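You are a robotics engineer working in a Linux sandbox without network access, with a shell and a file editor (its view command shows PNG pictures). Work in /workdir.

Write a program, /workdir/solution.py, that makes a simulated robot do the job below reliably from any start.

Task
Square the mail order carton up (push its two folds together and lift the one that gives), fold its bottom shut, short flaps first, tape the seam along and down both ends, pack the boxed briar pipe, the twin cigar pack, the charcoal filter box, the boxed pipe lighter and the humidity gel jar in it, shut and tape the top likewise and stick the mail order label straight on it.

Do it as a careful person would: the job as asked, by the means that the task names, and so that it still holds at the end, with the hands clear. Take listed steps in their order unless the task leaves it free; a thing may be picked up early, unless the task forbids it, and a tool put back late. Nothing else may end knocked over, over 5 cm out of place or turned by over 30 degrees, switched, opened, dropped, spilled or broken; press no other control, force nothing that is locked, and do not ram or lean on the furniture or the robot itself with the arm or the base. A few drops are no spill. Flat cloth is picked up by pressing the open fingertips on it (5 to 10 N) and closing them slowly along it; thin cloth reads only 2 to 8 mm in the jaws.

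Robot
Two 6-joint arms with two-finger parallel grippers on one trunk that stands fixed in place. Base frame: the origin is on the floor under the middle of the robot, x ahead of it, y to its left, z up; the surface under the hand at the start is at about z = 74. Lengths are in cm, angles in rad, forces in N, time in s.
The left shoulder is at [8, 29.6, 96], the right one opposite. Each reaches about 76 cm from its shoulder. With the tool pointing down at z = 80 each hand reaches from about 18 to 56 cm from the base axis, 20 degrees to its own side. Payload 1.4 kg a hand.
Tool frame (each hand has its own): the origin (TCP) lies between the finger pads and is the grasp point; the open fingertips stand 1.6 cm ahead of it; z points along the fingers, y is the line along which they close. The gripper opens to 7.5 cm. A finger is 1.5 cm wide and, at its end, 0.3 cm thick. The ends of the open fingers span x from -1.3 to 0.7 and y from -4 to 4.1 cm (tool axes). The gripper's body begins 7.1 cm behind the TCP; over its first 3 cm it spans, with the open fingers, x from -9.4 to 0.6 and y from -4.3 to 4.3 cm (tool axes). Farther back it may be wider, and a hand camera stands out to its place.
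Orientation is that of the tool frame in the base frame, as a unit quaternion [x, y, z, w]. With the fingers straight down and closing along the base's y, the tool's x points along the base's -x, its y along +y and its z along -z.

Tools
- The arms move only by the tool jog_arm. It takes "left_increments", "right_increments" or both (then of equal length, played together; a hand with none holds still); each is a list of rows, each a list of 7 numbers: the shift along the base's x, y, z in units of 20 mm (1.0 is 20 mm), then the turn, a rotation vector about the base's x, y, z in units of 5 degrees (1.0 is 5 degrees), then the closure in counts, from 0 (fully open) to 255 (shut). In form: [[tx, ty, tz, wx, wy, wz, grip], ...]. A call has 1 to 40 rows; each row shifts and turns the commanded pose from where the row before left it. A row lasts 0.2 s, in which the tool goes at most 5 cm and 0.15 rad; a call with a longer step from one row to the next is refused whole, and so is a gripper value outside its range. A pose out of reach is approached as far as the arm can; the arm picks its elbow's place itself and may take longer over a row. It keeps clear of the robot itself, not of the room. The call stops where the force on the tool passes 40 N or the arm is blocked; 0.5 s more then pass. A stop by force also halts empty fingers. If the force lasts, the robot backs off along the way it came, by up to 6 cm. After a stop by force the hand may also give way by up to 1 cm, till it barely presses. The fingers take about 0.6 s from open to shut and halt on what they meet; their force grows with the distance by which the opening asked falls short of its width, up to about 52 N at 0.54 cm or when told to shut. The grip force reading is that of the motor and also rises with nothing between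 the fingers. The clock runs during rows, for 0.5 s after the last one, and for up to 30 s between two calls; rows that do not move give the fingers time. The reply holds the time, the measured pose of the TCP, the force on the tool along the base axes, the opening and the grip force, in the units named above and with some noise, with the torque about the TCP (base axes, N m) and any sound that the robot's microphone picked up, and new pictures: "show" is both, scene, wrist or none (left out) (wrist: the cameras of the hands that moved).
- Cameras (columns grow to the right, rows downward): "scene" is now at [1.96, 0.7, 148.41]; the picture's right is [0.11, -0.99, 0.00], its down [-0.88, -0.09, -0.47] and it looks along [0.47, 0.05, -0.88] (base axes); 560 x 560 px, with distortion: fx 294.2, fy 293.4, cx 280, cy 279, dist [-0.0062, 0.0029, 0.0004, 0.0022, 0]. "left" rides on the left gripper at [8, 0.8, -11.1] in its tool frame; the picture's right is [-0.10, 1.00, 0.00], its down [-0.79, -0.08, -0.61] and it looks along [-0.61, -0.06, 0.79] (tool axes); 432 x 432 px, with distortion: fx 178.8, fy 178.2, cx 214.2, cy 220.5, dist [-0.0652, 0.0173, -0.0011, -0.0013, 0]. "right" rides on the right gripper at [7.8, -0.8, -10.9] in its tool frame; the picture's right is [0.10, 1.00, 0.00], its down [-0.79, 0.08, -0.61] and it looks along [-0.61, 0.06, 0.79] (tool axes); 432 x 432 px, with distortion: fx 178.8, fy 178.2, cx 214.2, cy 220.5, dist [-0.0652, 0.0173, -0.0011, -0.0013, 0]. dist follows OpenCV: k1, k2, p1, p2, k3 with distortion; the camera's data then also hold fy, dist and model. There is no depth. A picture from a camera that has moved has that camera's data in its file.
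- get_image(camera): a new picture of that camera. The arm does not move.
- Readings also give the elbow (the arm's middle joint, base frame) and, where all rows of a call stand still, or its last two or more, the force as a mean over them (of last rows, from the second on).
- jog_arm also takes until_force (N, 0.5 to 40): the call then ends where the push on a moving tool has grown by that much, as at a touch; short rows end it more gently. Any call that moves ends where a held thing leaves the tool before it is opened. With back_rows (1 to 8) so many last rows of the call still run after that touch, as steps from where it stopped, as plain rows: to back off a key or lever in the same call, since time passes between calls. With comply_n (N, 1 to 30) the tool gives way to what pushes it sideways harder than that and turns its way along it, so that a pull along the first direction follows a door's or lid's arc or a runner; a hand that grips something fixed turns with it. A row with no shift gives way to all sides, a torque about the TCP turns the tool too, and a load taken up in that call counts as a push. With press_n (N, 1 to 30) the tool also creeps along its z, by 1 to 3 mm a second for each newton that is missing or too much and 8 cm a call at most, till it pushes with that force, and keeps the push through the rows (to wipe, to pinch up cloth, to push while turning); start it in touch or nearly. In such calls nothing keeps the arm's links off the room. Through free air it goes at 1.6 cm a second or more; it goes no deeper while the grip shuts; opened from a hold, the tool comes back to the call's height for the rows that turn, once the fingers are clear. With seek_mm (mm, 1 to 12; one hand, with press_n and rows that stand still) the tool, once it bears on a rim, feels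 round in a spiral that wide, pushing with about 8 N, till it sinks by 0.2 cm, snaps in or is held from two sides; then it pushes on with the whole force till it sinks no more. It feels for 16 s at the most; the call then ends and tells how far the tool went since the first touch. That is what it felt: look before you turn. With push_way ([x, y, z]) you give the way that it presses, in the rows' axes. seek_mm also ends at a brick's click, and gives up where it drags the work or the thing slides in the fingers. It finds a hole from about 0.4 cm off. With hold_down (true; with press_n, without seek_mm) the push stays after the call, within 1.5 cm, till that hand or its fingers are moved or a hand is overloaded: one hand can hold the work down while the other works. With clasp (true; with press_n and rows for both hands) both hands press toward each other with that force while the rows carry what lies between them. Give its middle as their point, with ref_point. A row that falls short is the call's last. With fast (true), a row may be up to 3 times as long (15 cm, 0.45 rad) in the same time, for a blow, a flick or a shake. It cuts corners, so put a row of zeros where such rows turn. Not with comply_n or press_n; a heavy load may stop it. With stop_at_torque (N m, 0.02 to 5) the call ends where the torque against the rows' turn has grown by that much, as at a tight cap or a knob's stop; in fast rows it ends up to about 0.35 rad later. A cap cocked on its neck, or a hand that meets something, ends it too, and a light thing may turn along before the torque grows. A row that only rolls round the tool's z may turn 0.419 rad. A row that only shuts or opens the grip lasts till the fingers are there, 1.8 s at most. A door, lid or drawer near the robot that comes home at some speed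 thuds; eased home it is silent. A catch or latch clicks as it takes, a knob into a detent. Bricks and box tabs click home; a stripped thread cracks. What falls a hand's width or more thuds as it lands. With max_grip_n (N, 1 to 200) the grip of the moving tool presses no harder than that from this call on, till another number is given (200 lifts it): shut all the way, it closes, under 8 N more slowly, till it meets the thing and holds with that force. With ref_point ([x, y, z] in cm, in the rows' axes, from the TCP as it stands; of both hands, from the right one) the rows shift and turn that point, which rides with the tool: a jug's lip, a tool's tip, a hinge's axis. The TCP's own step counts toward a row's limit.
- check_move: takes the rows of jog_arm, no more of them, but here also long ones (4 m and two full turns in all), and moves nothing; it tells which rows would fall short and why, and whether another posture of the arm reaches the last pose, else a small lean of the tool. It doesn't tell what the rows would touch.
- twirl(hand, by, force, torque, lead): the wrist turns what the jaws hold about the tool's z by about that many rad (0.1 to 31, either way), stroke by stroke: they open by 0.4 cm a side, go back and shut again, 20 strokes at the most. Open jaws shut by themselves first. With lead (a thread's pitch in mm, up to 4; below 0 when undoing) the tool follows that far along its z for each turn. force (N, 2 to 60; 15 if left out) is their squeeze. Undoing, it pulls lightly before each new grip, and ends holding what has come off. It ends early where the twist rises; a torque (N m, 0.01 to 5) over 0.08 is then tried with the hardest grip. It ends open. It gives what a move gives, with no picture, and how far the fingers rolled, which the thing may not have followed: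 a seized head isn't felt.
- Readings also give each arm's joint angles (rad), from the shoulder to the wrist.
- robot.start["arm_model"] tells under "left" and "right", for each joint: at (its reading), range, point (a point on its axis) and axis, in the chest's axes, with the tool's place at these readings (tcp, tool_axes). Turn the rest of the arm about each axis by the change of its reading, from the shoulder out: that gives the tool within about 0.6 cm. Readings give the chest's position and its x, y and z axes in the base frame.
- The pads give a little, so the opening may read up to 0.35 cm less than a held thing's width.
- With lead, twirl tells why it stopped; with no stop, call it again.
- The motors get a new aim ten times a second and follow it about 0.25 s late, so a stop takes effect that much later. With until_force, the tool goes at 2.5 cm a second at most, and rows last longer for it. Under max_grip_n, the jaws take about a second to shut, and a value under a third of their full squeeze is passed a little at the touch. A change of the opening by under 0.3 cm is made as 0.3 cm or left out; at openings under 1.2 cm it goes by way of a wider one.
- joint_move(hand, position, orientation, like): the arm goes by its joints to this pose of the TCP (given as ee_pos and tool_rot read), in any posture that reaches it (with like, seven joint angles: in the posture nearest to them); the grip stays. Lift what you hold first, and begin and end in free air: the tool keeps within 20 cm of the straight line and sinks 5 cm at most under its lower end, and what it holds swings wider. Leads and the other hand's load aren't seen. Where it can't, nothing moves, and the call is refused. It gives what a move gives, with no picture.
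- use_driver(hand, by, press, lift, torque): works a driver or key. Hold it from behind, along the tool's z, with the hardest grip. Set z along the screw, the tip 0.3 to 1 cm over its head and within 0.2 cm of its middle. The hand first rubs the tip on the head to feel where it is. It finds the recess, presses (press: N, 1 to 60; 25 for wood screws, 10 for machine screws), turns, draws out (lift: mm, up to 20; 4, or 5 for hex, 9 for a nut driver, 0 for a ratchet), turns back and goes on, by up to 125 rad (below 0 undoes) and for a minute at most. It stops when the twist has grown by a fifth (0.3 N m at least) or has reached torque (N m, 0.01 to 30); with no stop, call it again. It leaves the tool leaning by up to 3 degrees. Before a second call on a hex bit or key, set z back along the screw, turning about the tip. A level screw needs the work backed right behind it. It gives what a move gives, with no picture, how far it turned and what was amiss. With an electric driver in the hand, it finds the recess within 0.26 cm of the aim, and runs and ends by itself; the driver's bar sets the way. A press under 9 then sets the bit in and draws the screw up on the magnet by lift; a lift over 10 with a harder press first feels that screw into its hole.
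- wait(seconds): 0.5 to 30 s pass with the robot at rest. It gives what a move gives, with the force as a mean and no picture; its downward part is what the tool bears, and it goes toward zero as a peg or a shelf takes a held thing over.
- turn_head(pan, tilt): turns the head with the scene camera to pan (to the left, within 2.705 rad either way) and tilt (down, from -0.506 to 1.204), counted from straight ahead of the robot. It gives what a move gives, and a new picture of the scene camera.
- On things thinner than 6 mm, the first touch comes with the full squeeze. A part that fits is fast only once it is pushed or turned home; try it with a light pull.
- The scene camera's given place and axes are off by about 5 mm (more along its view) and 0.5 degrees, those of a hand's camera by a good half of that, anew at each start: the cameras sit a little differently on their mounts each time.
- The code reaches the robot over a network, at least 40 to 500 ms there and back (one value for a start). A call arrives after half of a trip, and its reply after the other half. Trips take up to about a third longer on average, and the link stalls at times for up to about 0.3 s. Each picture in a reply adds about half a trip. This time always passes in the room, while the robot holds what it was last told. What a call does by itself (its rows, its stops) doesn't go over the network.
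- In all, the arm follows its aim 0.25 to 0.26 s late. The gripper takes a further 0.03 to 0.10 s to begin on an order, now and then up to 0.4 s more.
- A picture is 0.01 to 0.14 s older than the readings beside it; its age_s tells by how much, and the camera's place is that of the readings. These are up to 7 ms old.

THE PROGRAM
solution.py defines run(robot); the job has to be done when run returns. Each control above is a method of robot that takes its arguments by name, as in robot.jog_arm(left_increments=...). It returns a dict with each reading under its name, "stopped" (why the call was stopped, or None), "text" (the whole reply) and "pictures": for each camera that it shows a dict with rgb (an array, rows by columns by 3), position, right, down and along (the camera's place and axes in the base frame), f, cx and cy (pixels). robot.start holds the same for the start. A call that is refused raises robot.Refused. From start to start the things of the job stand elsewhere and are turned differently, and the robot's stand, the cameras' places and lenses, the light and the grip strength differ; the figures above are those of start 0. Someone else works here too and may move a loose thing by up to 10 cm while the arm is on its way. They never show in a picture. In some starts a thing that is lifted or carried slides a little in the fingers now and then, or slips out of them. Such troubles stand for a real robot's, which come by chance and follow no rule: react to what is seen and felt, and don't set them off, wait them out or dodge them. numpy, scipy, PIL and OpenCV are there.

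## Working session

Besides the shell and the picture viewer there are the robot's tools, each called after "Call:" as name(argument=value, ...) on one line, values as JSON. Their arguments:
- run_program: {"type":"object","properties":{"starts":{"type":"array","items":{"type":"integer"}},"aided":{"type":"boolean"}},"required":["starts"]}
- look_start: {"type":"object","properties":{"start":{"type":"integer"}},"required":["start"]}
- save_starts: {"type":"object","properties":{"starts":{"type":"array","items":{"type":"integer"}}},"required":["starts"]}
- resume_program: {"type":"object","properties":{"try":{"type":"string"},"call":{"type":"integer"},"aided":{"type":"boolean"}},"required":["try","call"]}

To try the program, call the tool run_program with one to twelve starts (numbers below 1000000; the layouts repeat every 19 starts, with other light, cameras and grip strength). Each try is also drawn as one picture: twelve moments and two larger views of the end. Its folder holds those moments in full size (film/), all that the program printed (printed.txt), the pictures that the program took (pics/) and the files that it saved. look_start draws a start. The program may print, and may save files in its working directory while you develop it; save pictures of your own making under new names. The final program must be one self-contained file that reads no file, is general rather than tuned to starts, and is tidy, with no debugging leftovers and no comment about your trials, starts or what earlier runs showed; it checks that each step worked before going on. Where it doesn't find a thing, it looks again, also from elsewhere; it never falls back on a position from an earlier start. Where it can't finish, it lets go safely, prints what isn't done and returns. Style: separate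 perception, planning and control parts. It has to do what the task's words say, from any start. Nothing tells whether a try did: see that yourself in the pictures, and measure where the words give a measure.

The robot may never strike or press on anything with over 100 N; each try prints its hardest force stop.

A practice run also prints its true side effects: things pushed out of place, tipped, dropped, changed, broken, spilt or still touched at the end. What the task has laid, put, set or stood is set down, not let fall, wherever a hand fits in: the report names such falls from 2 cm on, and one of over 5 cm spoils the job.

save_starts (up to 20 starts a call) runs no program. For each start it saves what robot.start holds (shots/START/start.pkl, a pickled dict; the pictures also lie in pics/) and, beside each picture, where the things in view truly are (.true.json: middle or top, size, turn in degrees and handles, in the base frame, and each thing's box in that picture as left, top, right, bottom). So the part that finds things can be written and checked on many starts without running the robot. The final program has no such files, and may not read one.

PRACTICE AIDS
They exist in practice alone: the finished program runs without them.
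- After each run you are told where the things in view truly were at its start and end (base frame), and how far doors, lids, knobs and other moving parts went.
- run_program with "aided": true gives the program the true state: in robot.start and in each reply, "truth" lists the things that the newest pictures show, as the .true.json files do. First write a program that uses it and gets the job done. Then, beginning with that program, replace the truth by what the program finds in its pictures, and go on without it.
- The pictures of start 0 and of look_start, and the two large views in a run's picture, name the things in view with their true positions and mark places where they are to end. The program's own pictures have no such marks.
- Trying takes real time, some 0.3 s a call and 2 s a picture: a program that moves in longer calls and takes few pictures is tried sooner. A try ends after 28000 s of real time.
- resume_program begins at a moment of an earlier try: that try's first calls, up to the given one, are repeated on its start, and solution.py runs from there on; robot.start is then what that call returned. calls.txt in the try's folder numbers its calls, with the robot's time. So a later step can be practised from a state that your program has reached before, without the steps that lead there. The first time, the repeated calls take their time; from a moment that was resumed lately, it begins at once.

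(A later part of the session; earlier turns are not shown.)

```bash
cd /workdir && wc -l src/*.py && cat src/80_job.py
```

```text
   156 src/10_geometry.py
   168 src/15_arm.py
   244 src/20_vision.py
   200 src/25_things.py
    76 src/30_calibration.py
   184 src/35_world.py
   195 src/40_planning.py
   343 src/45_gestures.py
   264 src/50_layout.py
   241 src/60_control.py
   244 src/70_skills.py
   448 src/80_job.py
  2763 total

# ======================================================================================
# The job
# ======================================================================================

class Job(Worker):
    def __init__(self, robot):
        super().__init__(robot)
        self.layout = self.gun_rest = self.label_style = None
        self.used = set()

    def steps(self):
        """The job's parts, each with the steps that it takes."""
        step = functools.partial
        folds = self.fold_left_flap, self.fold_right_flap, self.fold_near_flap, self.fold_far_flap
        return {"look round": [self.get_ready], "make room": [self.lay_out, *[self.make_room] * 2],
                "square the carton up": [self.bring_to_opening, self.square_up],
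                "fold the bottom shut": [step(fold, BOTTOM) for fold in (self.stand_up, *folds)],
                "tape the bottom": [step(self.tape, BOTTOM)],
                "turn the carton over": [self.lay_down, step(self.stand_up, TOP)],
                **{f"pack the {name}": [step(self.pack, name)] for name in SLOTS},
                "fold the top shut": [step(fold, TOP) for fold in folds], "tape the top": [step(self.tape, TOP)],
                "stick the label on": [self.peel_label, self.stick_label, self.check_label],
                "put the tape gun back": [self.return_gun]}

    def attempt(self, step):
        """Tries a step up to five times; after trouble it lets go and looks what is where."""
        self.doubts.clear()
        for tries_left in reversed(range(5)):
            self.chosen.clear()
            try:
                return step()
            except Trouble as trouble:
                print(f"Trouble: {trouble}.")
                self.doubts.update(self.chosen.values())
                self.let_go()
                if not tries_left:
                    raise
                self.take_stock()

    def take_stock(self):
        carton = self.world.carton
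        if carton:
            if min(carton.upper[1::2]) > 40 and carton.upper[0] < 60:
                self.guesses.append(carton.but(upper=(AJAR[0], *carton.upper[1:])))
            self.find_carton()
        for name in [name for name in SHAPES if name not in {LEAFLET, *self.world.places, *self.used}]:
            if name in GOODS and self.world.carton and self.lies_inside(name):
                self.used.add(name)
            else:
                self.find(name)

    def lies_inside(self, name):
        return any(shows_inside(view, name, self.world.carton) for view in self.look_from_above(self.rim()))

    def note(self, **changes):
        self.world.carton = self.world.carton.but(**changes)

    def lay_out(self):
        self.layout, self.gun_rest = Layout(self.world, self.arms), self.world.places[GUN]

    def make_room(self):
        for name in sorted(GOODS, key=lambda name: norm(self.world.places[name].at() - self.arms[LEFT].shoulder)):
            if not (self.layout.is_aside(name) and self.layout.is_handy(name)):
                self.stage(name)

    def stage(self, name):
        """Brings a good into the left hand's reach, and then to a better spot."""
        for _ in range(4):
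            if self.layout.is_in_reach(name):
                break
            plan = self.layout.plan_handover(name)
            if plan:
                self.shift(name, *plan)
                self.park(*SIDE)
                break
            self.draw_nearer(name)
        plan = self.layout.plan_staging(name)
        if plan:
            self.shift(name, *plan)
            self.park(*SIDE)
            self.find(name)

    def draw_nearer(self, name):
        gesture, toward = self.layout.plan_rake(name)
        way, = self.approach(name, lambda: replace(self.world.places[name], yaw=toward.yaw), gesture)
        self.body.move(**{gesture.hand: way["enter"]}, speed=6)
        self.body.settle(gesture.hand)
        self.body.move(**{gesture.hand: way["draw"] + way["leave"]}, speed=5)
        self.park(*SIDE)
        self.find(name)

    def bring_to_opening(self):
        place = self.layout.opening
        if not self.world.places[FLAT].is_near(place, 2.5, 6):
            self.drag_to(FLAT, lambda: self.world.places[FLAT], place)
            self.world.places[FLAT] = place
            self.park(*SIDE)
            self.find(FLAT)
            expect(self.world.places[FLAT].is_near(place, 2.5, 6), "the flat carton is not in its place")

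    def finger_span(self):
        return norm(self.body.left.pose().point - self.body.right.pose().point)

    def square_up(self):
        if self.world.carton and self.world.carton.shear < 8:
            self.world.places[FLAT], self.world.carton = self.world.carton.place, None
        if self.world.carton:
            left, right = self.approach(CARTON, lambda: self.world.carton.place, *(
                push_fold(hand, round(self.world.carton.shear)).only("enter", "land", "open") for hand in SIDE))
            self.body.move(left["enter"] + left["land"], right["enter"] + right["land"], speed=5)
        else:
            self.bring_to_opening()
            left, right = self.crack_folds()
            self.world.carton = Carton(left.place, lying=True, shear=20)
            self.used.add(FLAT)
        self.guesses = [self.world.carton.but(shear=OPENED_SHEAR)]
        self.body.move(left["crack"][-1:] + left["open"], right["crack"][-1:] + right["open"], speed=7, hold=10)
        self.body.move(left["leave"], right["leave"], speed=6)
        self.note(shear=OPENED_SHEAR)
        self.guesses = [self.world.carton.but(shear=20)]
        self.find_carton()
        expect(self.world.carton.shear > 38, "the carton has not opened")

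    def crack_folds(self):
        """Pushes the folds together, harder each time, until the right one gives and rises."""
        left, right = self.approach(FLAT, lambda: self.world.places[FLAT], *(
            push_fold(hand).only("enter", "land", "brace", "open") for hand in SIDE))
        self.body.move(left["enter"], right["enter"], speed=5)
        self.body.settle(*SIDE)
        self.body.move(left["land"], right["land"], speed=5)
        del self.world.places[FLAT]
        for push_left, push_right, hold in zip(left["push"], right["push"], itertools.count(4, 6)):
            self.expect_folds_held()
            self.body.move(left["brace"] + [push_left], right["brace"] + [push_right], hold=hold)
            self.expect_folds_held()
            self.body.move(left["crack"], right["crack"], speed=6, hold=2)
            if self.finger_span() < LENGTH + WIDTH - 1.7:
                return left, right
        self.body.move(left["land"][::-1], right["land"][::-1], speed=5)
        raise Trouble("the folds did not give")

    def expect_folds_held(self):
        expect(self.finger_span() > LENGTH + WIDTH - 3, "the fingers have slid over the folds")

    def stand_up(self, end):
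        """Swings the lying carton up by a flap."""
        carton, target, hand = self.world.carton, self.layout.setting[end], self.body.right
        if not carton.lying:
            return
        start, = self.approach(CARTON, lambda: flap_lift(self.world.carton)[1], self.layout.lift_to_setting(carton, end))
        self.body.move(right=start["enter"], speed=6)
        self.body.move(right=start["hook"], speed=4, hold=3)
        self.body.move(right=start["raise"], speed=6, hold=3)
        expect(0.1 < hand.width < 1, "the flap is not in the fingers")
        parts = np.linspace(0, 1, len(start["swing"]))
        ways = [start.at(start.place.toward(target.sub(flap_lift(carton)[2]), part)) for part in parts]
        middle = carton.under(target).place
        hand.cargo = Cargo.of([], ways[-1]["set"][-1], CARTON_WEIGHT, middle.at(up=carton.height - WALL / 2))
        self.guesses = [carton.but(place=middle, lying=lying) for lying in (False, True)]
        self.body.move(right=[way["swing"][k] for k, way in enumerate(ways)], speed=8)
        hand.cargo = Cargo()
        self.body.move(right=ways[-1]["set"], speed=5)
        for _ in range(3):
            leaning = hand.miss @ target.axes[0]
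            if abs(leaning) > 0.35:
                self.body.move(right=hand.aim.moved(2.5 * leaning * target.axes[0]), speed=5)
                middle = middle.sub(2.5 * leaning)
        self.note(place=middle, lying=False)
        self.guesses, self.pinched[RIGHT] = [], hold_far_flap().way(start.style, self.rim())
        self.release(RIGHT)
        self.find_carton()

    def glide(self, hand, place):
        """Draws the carton to another place by the flap that a hand holds."""
        way = self.pinched[hand]
        rim = replace(place, z=way.place.z)
        aims = way.gliding("rest", rim)
        self.body.move(**{hand: [aim.but(force=2.5 * Z) for aim in aims] + aims[-1:]}, speed=6)
        self.world.carton, self.pinched[hand] = self.world.carton.under(place), way.at(rim)

    def push_against_hold(self, hand, aims, **options):
        """Moves a hand, while the other one, which holds the carton, takes up its push."""
        holder = self.other(hand)
        self.body.move(**{hand: aims, holder.name: [holder.aim.but(force=holder.aim.force * Z - aim.force * (0.8, 0.8, 0))
                                                    for aim in aims]}, **options)

    def push_flap(self, gesture):
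        """Goes on as the flap gives, and pushes harder where it rubs."""
        hand, holder = self.body.hands[gesture.hand], self.other(gesture.hand)
        way, = self.approach(CARTON, self.rim, gesture)
        self.body.move(**{hand.name: way["enter"]}, speed=7)
        for aim in way["fold"]:
            for more in (0, 3, 6):
                self.push_against_hold(hand.name, [aim.but(force=aim.force + more * unit(aim.force))], speed=5)
                lag = (holder.miss * (1, 1, 0) - hand.miss) @ unit(aim.force)
                if lag < 1.2:
                    break
            if lag > 3:
                break
        self.push_against_hold(hand.name, way["leave"] if lag < 3 else way["leave"][-1:])
        expect(lag < 2, "a flap did not fold")

    def move_open_carton(self, place, leeway=5):
        if place and not self.world.carton.place.is_near(place, leeway, 4 * leeway):
            self.pinch(self.layout.hold_for_gliding(place))
            self.guesses = [self.world.carton]
            self.glide(RIGHT, place)
            self.release(RIGHT)
            self.find_carton()

    def fold_left_flap(self, end):
        """The first flap also holds the walls square."""
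        place = self.layout.folding[end]
        self.move_open_carton(self.layout.plan_squaring(end), leeway=0)
        self.pinch(self.layout.hold_for_gliding(place, upright=True))
        self.guesses = [self.world.carton]
        self.push_flap(fold_short_flap(LEFT, DEEPEST_FOLD[end], min(self.world.carton.shear, 90)))
        self.note(shear=88, upper=(0, 0, 0, SPRING_BACK * DEEPEST_FOLD[end]))
        self.glide(RIGHT, place)
        expect(self.see_carton(), "the carton is not square")

    def hold_near_flap(self):
        return self.pinch(pinch_near_flap(max(round(self.world.carton.upper[0]), 0)))

    def fold_right_flap(self, end):
        self.hold_near_flap()
        self.release(RIGHT)
        self.push_flap(fold_short_flap(RIGHT, DEEPEST_FOLD[end]))
        self.note(upper=(0, SPRING_BACK * DEEPEST_FOLD[end]) * 2)

    def fold_near_flap(self, end):
        """The right hand holds the short flaps down until the near flap lies over them."""
        pinch = self.hold_near_flap()
        bridge, = self.approach(CARTON, self.rim, bridge_short_flaps())
        self.body.move(right=bridge["enter"] + bridge["press"], speed=5)
        self.body.move(pinch["half"], speed=5)
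        folded = norm(self.body.left.miss) < 2.5
        self.body.move(right=bridge["leave"], speed=8)
        expect(folded, f"the near {end} flap did not fold")
        self.body.move(pinch["fold"], speed=5)
        self.note(upper=(50, 86, 0, 86))

    def fold_far_flap(self, end):
        self.body.move(self.hold_near_flap()["fold"][-1], speed=5)
        self.push_flap(draw_far_flap())
        self.note(upper=AJAR)
        self.park(RIGHT)
        self.bring_to_taping(end)
        expect(min(self.world.carton.upper) > 25, "the long flaps are not folded")

    def bring_to_taping(self, end):
        carton, place = self.world.carton, self.layout.taping[end].sub(*PRESSING_OFFSET[end])
        if LEFT in self.pinched or carton.upper[0] < 60 and not carton.place.is_near(place, 3.5, 7):
            self.body.move(self.hold_near_flap()["rest"], speed=5)
            self.glide(LEFT, place)
            self.release(LEFT)
            self.find_carton()
        elif carton.upper[0] >= 60 and not carton.place.is_near(self.layout.taping[end], 3.5, 7):
            self.slide(self.layout.taping[end])

    def slide(self, place):
        """Takes the shut carton to another place."""
        self.drag_to(CARTON, self.rim, self.world.carton.but(place=place).rim)
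        self.guesses = [self.world.carton]
        self.note(place=place)
        self.find_carton()

    def fetch_gun(self):
        self.find(GUN)
        if self.rate(take_gun(True), self.world.places[GUN], GUN).min() > 0.6:
            plan = self.layout.plan_gun_turn()
            if plan:
                self.shift(GUN, *plan)
        self.pick(GUN, take_gun(True))

    def seam(self):
        """The rim's frame, shifted by as much as the gun's head lies beside its usual place in the hand."""
        grip, head = gun_grip(), self.body.right.cargo.boxes[-1].mean(0)
        return self.rim().sub((grip.tcp + grip.axes @ head - ROLLER)[2])

    def hold_shut(self):
        press, = self.approach(CARTON, self.rim, beside_tape_gun(press_long_flaps(), self.arms, self.rim()))
        self.body.move(press["enter"], speed=6)
        for aim in press["press"]:
            self.body.move(aim, speed=3)
            if self.body.left.miss[2] > 1.2:
                self.body.move([aim.moved(slide * press.place.axes[1]) for slide in (2.5, -2.5, 0)], speed=4)
        expect(abs(self.body.left.miss[2]) < 1.5, "the long flaps are not held shut")
        self.note(upper=CLOSED)
        return press

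    def roll_tape(self, way, *parts):
        """Runs the gun on. Tape has to be heard coming off the roll."""
        rips = self.body.heard.count("rip")
        for part in parts:
            self.body.move(right=way[part], speed=4)
        expect(self.body.heard.count("rip") > rips, "the tape does not stick")

    def is_tape_cut(self):
        return "rip" not in self.body.heard.split("snap")[-1]

    def cut_tape(self, way):
        """Tilts the blade into the tape; again and farther in if the carton has given way."""
        for inward in (0, 1, 2):
            self.body.move(right=way.at(way.place.sub(left=-inward))["cut"], speed=4)
            if self.is_tape_cut():
                break
        self.body.move(right=way["leave"], speed=4)

    def set_down(self, hand, spot=None):
        """Tape that still ties the gun to the carton is first torn over the carton's edge."""
        if not self.is_tape_cut():
            with contextlib.suppress(Trouble):
                way, = self.approach(CARTON, self.rim, run_tape().only("enter"))
                self.body.move(right=way["enter"] + way["enter"][:1], speed=4)
            self.body.heard = ""
        super().set_down(hand, spot)

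    def mount_edge(self, way):
        """Sets the roller on the top just past the wall, which it has felt; farther in if it slides off."""
        wall = way.place.sub(left=max(self.body.right.miss @ way.place.axes[1] - 0.4, 0))
        for inward in (0, 1.5, 3):
            self.body.move(right=way.at(wall)["first edge"] + way.at(wall.sub(left=inward))["landing"], speed=4)
            if self.body.right.miss[2] > -1.4:
                break

    def tape(self, end):
        self.bring_to_taping(end)
        self.fetch_gun()
        press = self.hold_shut()
        way, = self.approach(CARTON, self.seam, run_tape().only("enter"))
        self.roll_tape(way, "enter", "first wall")
        self.body.heard = self.body.heard[self.body.heard.rfind("rip"):]
        self.mount_edge(way)
        self.roll_tape(way, "first half")
        self.body.move(press["leave"])
        steady, = self.approach(CARTON, self.rim, beside_tape_gun(steady_carton(), self.arms, self.rim()))
        way = way.at(self.seam().sub(SEAM_DRIFT[end]))
        self.roll_tape(way, "second half")
        self.body.move(steady["press"], speed=5)
        self.body.move(right=way["second edge"], speed=4)
        rips = self.body.heard.count("rip")
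        self.body.move(right=way["second wall"], speed=4)
        self.cut_tape(way)
        in_one_piece = self.body.heard.split("snap")[0].count("rip") > rips and self.is_tape_cut()
        self.body.move(steady["leave"])
        self.park(LEFT)
        self.set_down(RIGHT)
        self.find_carton()
        expect(in_one_piece and min(self.world.carton.upper) > 75 and shows_tape(*self.look(), self.rim()),
               f"the {end} is not taped from end to end")

    def lay_down(self):
        """Lets the carton swing onto its side."""
        if self.world.carton.lying:
            return
        place = self.layout.lying
        left, right = self.approach(CARTON, lambda: self.world.carton.place, *(
            tongs(hand).only("enter", costs=tongs(hand).only("lower").rate(self.arms[hand], place)) for hand in SIDE))
        self.body.move(left["enter"] + left["lift"], right["enter"] + right["lift"], speed=6)
        left, right = left.at(place), right.at(place)
        self.guesses, self.world.carton = [self.world.carton], Carton(place, lying=True, lower=CLOSED)
        self.body.move(left["lower"], right["lower"], speed=6)
        self.body.move(left["leave"], right["leave"], speed=6)
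        self.find_carton()
        expect(self.world.carton.lying, "the carton does not lie on its side")

    def pack(self, name):
        if name in self.used:
            return
        if not self.layout.is_in_reach(name):
            self.move_open_carton(self.layout.folding[TOP])
        if not self.layout.is_handy(name):
            self.stage(name)
        self.move_open_carton(self.layout.setting[TOP])
        gesture, turns = packing_grasp(name, self.arms[LEFT], self.world.carton)
        style = self.pick(name, gesture)
        way, = self.approach(CARTON, lambda: self.world.carton.place.sub(*SLOTS[name]).sub(yaw=turns[style]),
                             gesture.in_style(style).only("carry"))
        self.put(LEFT, way["set"])
        expect(any(shows_inside(view, name, self.world.carton) for view in self.look(LEFT)), f"the {name} is not seen in the carton")
        self.used.add(name)
        self.find_carton()

    def label_spot(self):
        return self.rim().sub(*LABEL_SPOT)

    def label_supply(self):
        return self.world.places[FEEDER].sub(up=FEEDER_HEIGHT)

    def peel_label(self):
        if self.label_style is not None and not shows_label(*self.look(), self.label_supply()):
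            return
        self.find(FEEDER)
        peeling, supply = carry_label().only("enter", "peel"), self.label_supply()
        for _ in range(4):
            place = self.layout.plan_labelling(peeling.rate(self.arms[RIGHT], supply, self.world.obstacles((FEEDER,))))
            if place is None:
                break
            self.slide(place)
        way, = self.approach(FEEDER, self.label_supply, peeling.only(costs=self.rate(lay_label(), self.label_spot())))
        expect(way.place.is_near(supply, 4, 10), "the label feeder is not where it was seen")
        self.body.move(right=way["enter"], speed=5)
        self.body.settle(RIGHT)
        self.label_style = way.style
        self.body.move(right=way["close"], hold=4)
        self.body.move(right=way["peel"], speed=4)
        expect(not shows_label(self.look(RIGHT)[1], way.place), "the label is still on the feeder")

    def stick_label(self):
        """Lays the label down, unless it lies on the carton already, and rubs it on."""
        gesture = carry_label().in_style(self.label_style)
        if fit_label(*self.look(), self.label_spot()):
            way, = self.approach(CARTON, self.label_spot, gesture.only("touch"))
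            self.body.move(right=way["touch"], speed=3)
        else:
            way, = self.approach(CARTON, self.label_spot, gesture.only("lay"))
            self.body.move(right=way["lay"], speed=4)
            self.body.settle(RIGHT)
            for aim in way["pin"]:
                self.body.move(right=aim, speed=3, hold=1)
            self.body.move(right=way["free"], speed=0.8, hold=1)
        self.body.move(right=way["rub"] + way["leave"], speed=5)
        self.find_carton()

    def check_label(self):
        label = fit_label(*self.look(), self.label_spot())
        expect(label and label.is_near(self.label_spot(), 4, 10), "the label is not straight on the carton")

    def return_gun(self):
        self.find(GUN)
        if not self.world.places[GUN].is_near(self.gun_rest, 3, 20):
            self.shift(GUN, take_gun(False).only(costs=self.rate(take_gun(False), self.gun_rest, GUN)), self.gun_rest)
        self.park(*SIDE)


def run(robot):
    job = Job(robot)
    parts = job.steps()
    for done, steps in enumerate(parts.values()):
        try:
            for step in steps:
                job.attempt(step)
        except (Trouble, robot.Refused) as trouble:
            print(f"Stopped: {trouble}. Not done: {'; '.join(list(parts)[done:])}.")
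            return
    print("The carton is packed, taped and labelled.")
```

```bash
cd /workdir && cat src/70_skills.py && cat troll.py && cat mk.sh
```

```text
# ======================================================================================
# Skills: looking, travelling and carrying
# ======================================================================================

CARTON = "carton"
HOME = {LEFT: np.array([-0.3, -0.61, 1.93, 0.89, 1.38, -0.14]), RIGHT: np.array([-0.96, -0.61, 1.93, 0.89, 1.38, -0.14])}
GAZES = [(-0.15, 1.0, {}), (-0.8, 1.1, {RIGHT: (1.5, 0.8, -0.8)}), (0.3, 0.95, {LEFT: (-0.66, 0, 0)})]
CALIBRATION_POSTURES = np.array([[-0.08, 0.28, 1.31, 1.38, 1.25, 1.16], [0.21, -0.26, 2.37, 0.56, 1.78, 0.77],
                                 [0.62, -0.07, 1.6, 1.4, 1.98, 0.37], [0.62, -0.26, 2.16, 1.09, 1.83, -1.2]])
GOODS_GRIP, GOODS_WEIGHT, CARTON_WEIGHT, HANDLE_WIDTH = 14, 0.6, 1.1, 2.2


def holds(hand, name):
    """Whether the opening fits the thing. A box may have tumbled onto its side."""
    return np.abs(hand.width - (HANDLE_WIDTH if name == GUN else SHAPES[name].size[1:])).min() < 0.9


class Worker:
    def __init__(self, robot):
        self.body, self.world = Body(robot), World()
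        self.carried, self.pinched, self.guesses = {}, {}, []
        self.chosen, self.doubts = {}, collections.Counter()

    @property
    def arms(self):
        return {name: hand.arm for name, hand in self.body.hands.items()}

    def other(self, hand):
        return self.body.right if hand == LEFT else self.body.left

    def sight(self, hand):
        return Sight(hand, self.body.picture(hand), self.body.hands[hand].readings)

    def look(self, *hands):
        """Views of the scene camera and of the given hands' cameras."""
        errors = self.world.errors
        return [corrected(self.body.picture("scene"), errors["scene"])] + [self.sight(hand).corrected(errors[hand]) for hand in hands]

    def look_from_above(self, place):
        self.travel(LEFT, look_down().way(self.choose(look_down(), place), place)["enter"][0])
        views = self.look(LEFT)
        self.park(LEFT)
        return views

    def find(self, *names):
        """Searches with the hands parked; for what is missing, again with head and arms turned, and behind the carton."""
        missing = self.world.survey(*self.look(), names)
        if not missing:
            return
        parked = [hand for hand in SIDE if self.is_parked(hand)]
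        for pan, tilt, turns in GAZES[1:] + GAZES[:1]:
            self.body.turn_head(pan, tilt)
            if parked:
                self.body.swing({hand: [HOME[hand] + np.r_[turns.get(hand, ZERO), ZERO]] for hand in parked})
            missing = missing and self.world.survey(*self.look(), missing)
        for left in (10, -6):
            if missing and self.world.carton and LEFT in parked:
                behind = replace(self.rim(), yaw=0).sub(15, left)
                missing = self.world.survey(self.look_from_above(behind)[1], missing)
        expect(not set(missing) - {LEAFLET}, "not found: " + ", ".join(missing))

    def get_ready(self):
        self.body.swing({hand: [HOME[hand]] for hand in SIDE})
        self.body.turn_head(*GAZES[0][:2])
        self.find(*SHAPES)
        scene, before, sights = self.body.picture("scene"), dict(self.world.places), []
        for posture in CALIBRATION_POSTURES:
            self.body.swing({hand: [posture] for hand in SIDE})
            sights += [self.sight(hand) for hand in SIDE]
        self.body.swing({hand: [HOME[hand]] for hand in SIDE})
        self.find(*SHAPES)
        marks = {name: before[name] for name in (FLAT, PIPE, FILTERS, LIGHTER, JAR)
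                 if norm(before[name].at() - self.world.places[name].at()) < 0.6}
        errors = calibrate(scene, sights, marks) if FLAT in marks else None
        expect(errors, "the cameras could not be calibrated")
        self.world.errors, self.world.table = errors, None
        for name, hand in self.body.hands.items():
            hand.recalibrate(calibrated_arm(name, errors[name]))
        self.find(*SHAPES)

    def see_carton(self):
        """Looks with the scene camera and, failing that, with the hands' cameras too."""
        held = [box for hand in self.body.hands.values() for box in hand.held_boxes()]
        guesses, self.guesses = self.guesses, []
        return any(self.world.follow_carton([view.without(held, 4) for view in self.look(*hands)], guesses)
                   for hands in ((), SIDE))

    def find_carton(self):
        """Parks the hands and looks. Flaps that were shut may have sprung open."""
        self.park(*SIDE)
        self.guesses += [self.world.carton.but(upper=AJAR)] * int(self.world.carton.upper[0] > 60)
        expect(self.see_carton(), "the carton is not as it was left")

    def go(self, name, goal, opening=None):
        hand = self.body.hands[name]
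        route = plan_route(hand.arm, hand.wanted, goal, max(hand.width, opening or 0), hand.cargo.balls,
                           self.world.obstacles(carton=True), self.other(name).balls())
        if route is None:
            raise Trouble(f"the {name} arm finds no free way")
        self.body.swing({name: route}, opening, 0.6 if hand.cargo.weight else 1.0)

    def travel(self, hand, aim):
        self.go(hand, self.arms[hand].reach(aim), aim.opening)

    def is_parked(self, hand):
        return np.allclose(self.body.hands[hand].wanted, HOME[hand], atol=0.15)

    def park(self, *hands):
        for hand in hands:
            if not self.is_parked(hand):
                self.go(hand, HOME[hand])
            self.body.regain(hand)

    def rate(self, gesture, place, thing=CARTON):
        handled = self.world.boards if thing == CARTON else self.world.places[thing].put(SHAPES[thing].bounds) * (thing == FEEDER)
        return gesture.rate(self.arms[gesture.hand], place, self.world.obstacles((thing,), thing != CARTON),
                            handled, self.other(gesture.hand).balls())

    def choose(self, gesture, place, thing=CARTON):
        """The best style. One that has just led into trouble counts as worse."""
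        costs = self.rate(gesture, place, thing)
        if costs.min() > HOPELESS:
            raise Trouble(f"the {gesture.hand} hand cannot get at the {thing}")
        choices = [(gesture.hand, gesture.name, thing, style) for style in range(len(costs))]
        style = (costs + [0.3 * self.doubts[choice] for choice in choices]).argmin()
        self.chosen[gesture.hand] = choices[style]
        return style

    def approach(self, thing, where, *gestures):
        """Takes the hands to the start of the gestures, looks again, and follows a thing that has been moved.

        where() gives the gestures' frame. Gives the gestures' ways.
        """
        hands = [gesture.hand for gesture in gestures]
        for _ in range(3):
            place, styles = where(), []
            for gesture in gestures:
                styles.append(self.choose(gesture, place, thing))
                self.travel(gesture.hand, gesture.way(styles[-1], place)[gesture.rated[0]][0])
            if thing == CARTON:
                self.see_carton()
            elif not self.world.confirm(self.look(*hands), thing):
                self.park(*hands)
                self.find(thing)
                continue
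            if where().is_near(place, 2.5, 10):
                return [gesture.way(style, where()) for gesture, style in zip(gestures, styles)]
        raise Trouble(f"the {thing} is not where it was seen")

    def pick(self, name, gesture):
        """Lifts a good or the gun, and gives the style in which it is held."""
        hand = self.body.hands[gesture.hand]
        way, = self.approach(name, lambda: self.world.places[name], gesture)
        above, grip = way["enter"]
        self.body.move(**{hand.name: [above, grip]}, speed=7)
        self.body.settle(hand.name)
        expect(hand.miss[2] < 1.7, f"the fingers have landed on the {name}")
        self.body.grip(hand.name, force=HARDEST_GRIP if name == GUN else GOODS_GRIP)
        place = self.world.places.pop(name)
        expect(holds(hand, name), f"the {name} is not in the fingers")
        weight, centre = (GUN_WEIGHT, GUN_CENTRE) if name == GUN else (GOODS_WEIGHT, ZERO)
        hand.cargo = Cargo.of(place.put(SHAPES[name].bounds), hand.pose(), weight, place.at(*centre))
        self.carried[hand.name] = name, way
        self.body.move(**{hand.name: above.but(opening=SHUT)}, speed=7)
        expect(holds(hand, name), f"the {name} has left the fingers")
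        return way.style

    def put(self, hand, aims):
        """Lowers what a hand carries through the aims until it bears on its rest, and lets go."""
        (name, _), hand, rest = self.carried[hand], self.body.hands[hand], aims[-1]
        expect(holds(hand, name), f"the {name} has left the fingers")
        down = [aim.but(opening=SHUT) for aim in (*aims[:-1], rest.moved(Z))]
        self.body.move(**{hand.name: down}, speed=7)
        self.body.settle(hand.name)
        self.body.move(**{hand.name: rest.but(opening=SHUT, force=-2 * Z)}, speed=3)
        hand.cargo = Cargo()
        del self.carried[hand.name]
        self.body.move(**{hand.name: rest.but(opening=SHUT, force=-Z)}, hold=2)
        self.body.grip(hand.name, rest.opening)
        self.body.move(**{hand.name: aims[::-1]}, speed=7)

    def set_down(self, hand, spot=None):
        """Sets what a hand carries on a spot, or back where it was."""
        name, way = self.carried[hand]
        way = way.at(spot or way.place)
        self.travel(hand, way["enter"][0].but(opening=SHUT))
        self.put(hand, way["enter"])
        self.world.places[name] = way.place

    def shift(self, name, gesture, spot):
        self.pick(name, gesture)
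        self.set_down(gesture.hand, spot)

    def drag_to(self, thing, where, place):
        """The hands go on by as much as friction has held them back."""
        ways = self.approach(thing, where, *side_by_side(*(drag(hand, thing == FLAT) for hand in SIDE), self.arms, (where(), place)))
        self.body.move(*(way["enter"] + way.gliding("press", place) for way in ways), speed=5)
        self.body.move(*([hand.aim.moved(-hand.miss * (1, 1, 0)), hand.aim] + way.at(place)["enter"][::-1]
                         for hand, way in zip(self.body.hands.values(), ways)), speed=5)

    def rim(self):
        return self.world.carton.rim

    def pinch(self, gesture):
        """Takes hold of a flap of the standing carton, unless the hand has it already. Gives the gesture's way."""
        if gesture.hand not in self.pinched:
            way, = self.approach(CARTON, self.rim, gesture)
            self.body.move(**{gesture.hand: way["enter"]}, speed=6)
            expect(0.1 < self.body.grip(gesture.hand) < 1, "the flap is not in the fingers")
            self.pinched[gesture.hand] = way
        return self.pinched[gesture.hand]

    def release(self, hand):
        if hand in self.pinched:
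            leave = self.pinched.pop(hand)["leave"]
            self.body.grip(hand, leave[0].opening)
            self.body.move(**{hand: leave}, speed=7)

    def let_go(self):
        """Eases all pushes, backs the hands off, puts back what they carry and parks them."""
        hands = self.body.hands
        self.carried = {name: load for name, load in self.carried.items() if holds(hands[name], load[0])}
        empty = [name for name in hands if name not in self.carried and not self.is_parked(name)]
        for name in empty:
            hands[name].cargo = Cargo()
        moves = [self.body.relax]
        for move, names in ((self.back_off, set(empty) - set(self.pinched)), (self.release, SIDE), (self.park, empty),
                            (self.set_down, self.carried), (self.park, SIDE)):
            moves += [functools.partial(move, name) for name in sorted(names)]
        for move in moves:
            with contextlib.suppress(Trouble):
                move()

    def back_off(self, name):
        def room(aim):
            centres, radii = hand.arm.balls(hand.arm.reach(aim), hand.width)
            return min((gaps(centres, self.world.obstacles()) - radii).min(), 1.0)

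        hand = self.body.hands[name]
        if hand.width > 0.1:
            self.body.grip(name, min(hand.width + 2.5, WIDE))
        ways_out = [hand.aim.backed(back).moved(up * Z) for back, up in ((5, 0), (3, 4), (0, 5))]
        self.body.move(**{name: max(ways_out, key=room)}, speed=5)

from rp import *
def depth(pic,x):
    view=View(pic); grip=gun_grip()
    tcp,ax=np.array(x['right_ee_pos']),Rotation.from_quat(x['right_tool_rot']).as_matrix()
    change=grip.axes@ax.T
    view=view.seen_from(grip.tcp+change@(view.position-tcp),change@view.axes)
    return fit_outlines(lambda s:[(view,[SHAPES[GUN].solids[0]+s],'gun')],ZERO,(1,1,1),(24,16,10,6,4,3,2)),view
for r in sys.argv[1:]:
    d=rdir(r); last=None
    for n,w,x in runlog(d)[0]:
        if 'right_ee_pos' in x: last=x
        if 'right' in x['cams'] and last and 1.8<last['right_grip_width']<2.6:
            f,v=depth(picture(d,n,'right'),last); g=tru(x).get('red tape gun')
            print(r,n,w[:20],f.values.round(2),round(f.support,2),f.spread.round(2),v.position.round(2))
#!/bin/bash
printf "import sys; sys.path.insert(0,'/workdir')\nimport devrun\nrun=devrun.make($1)\n" > /workdir/solution.py
```

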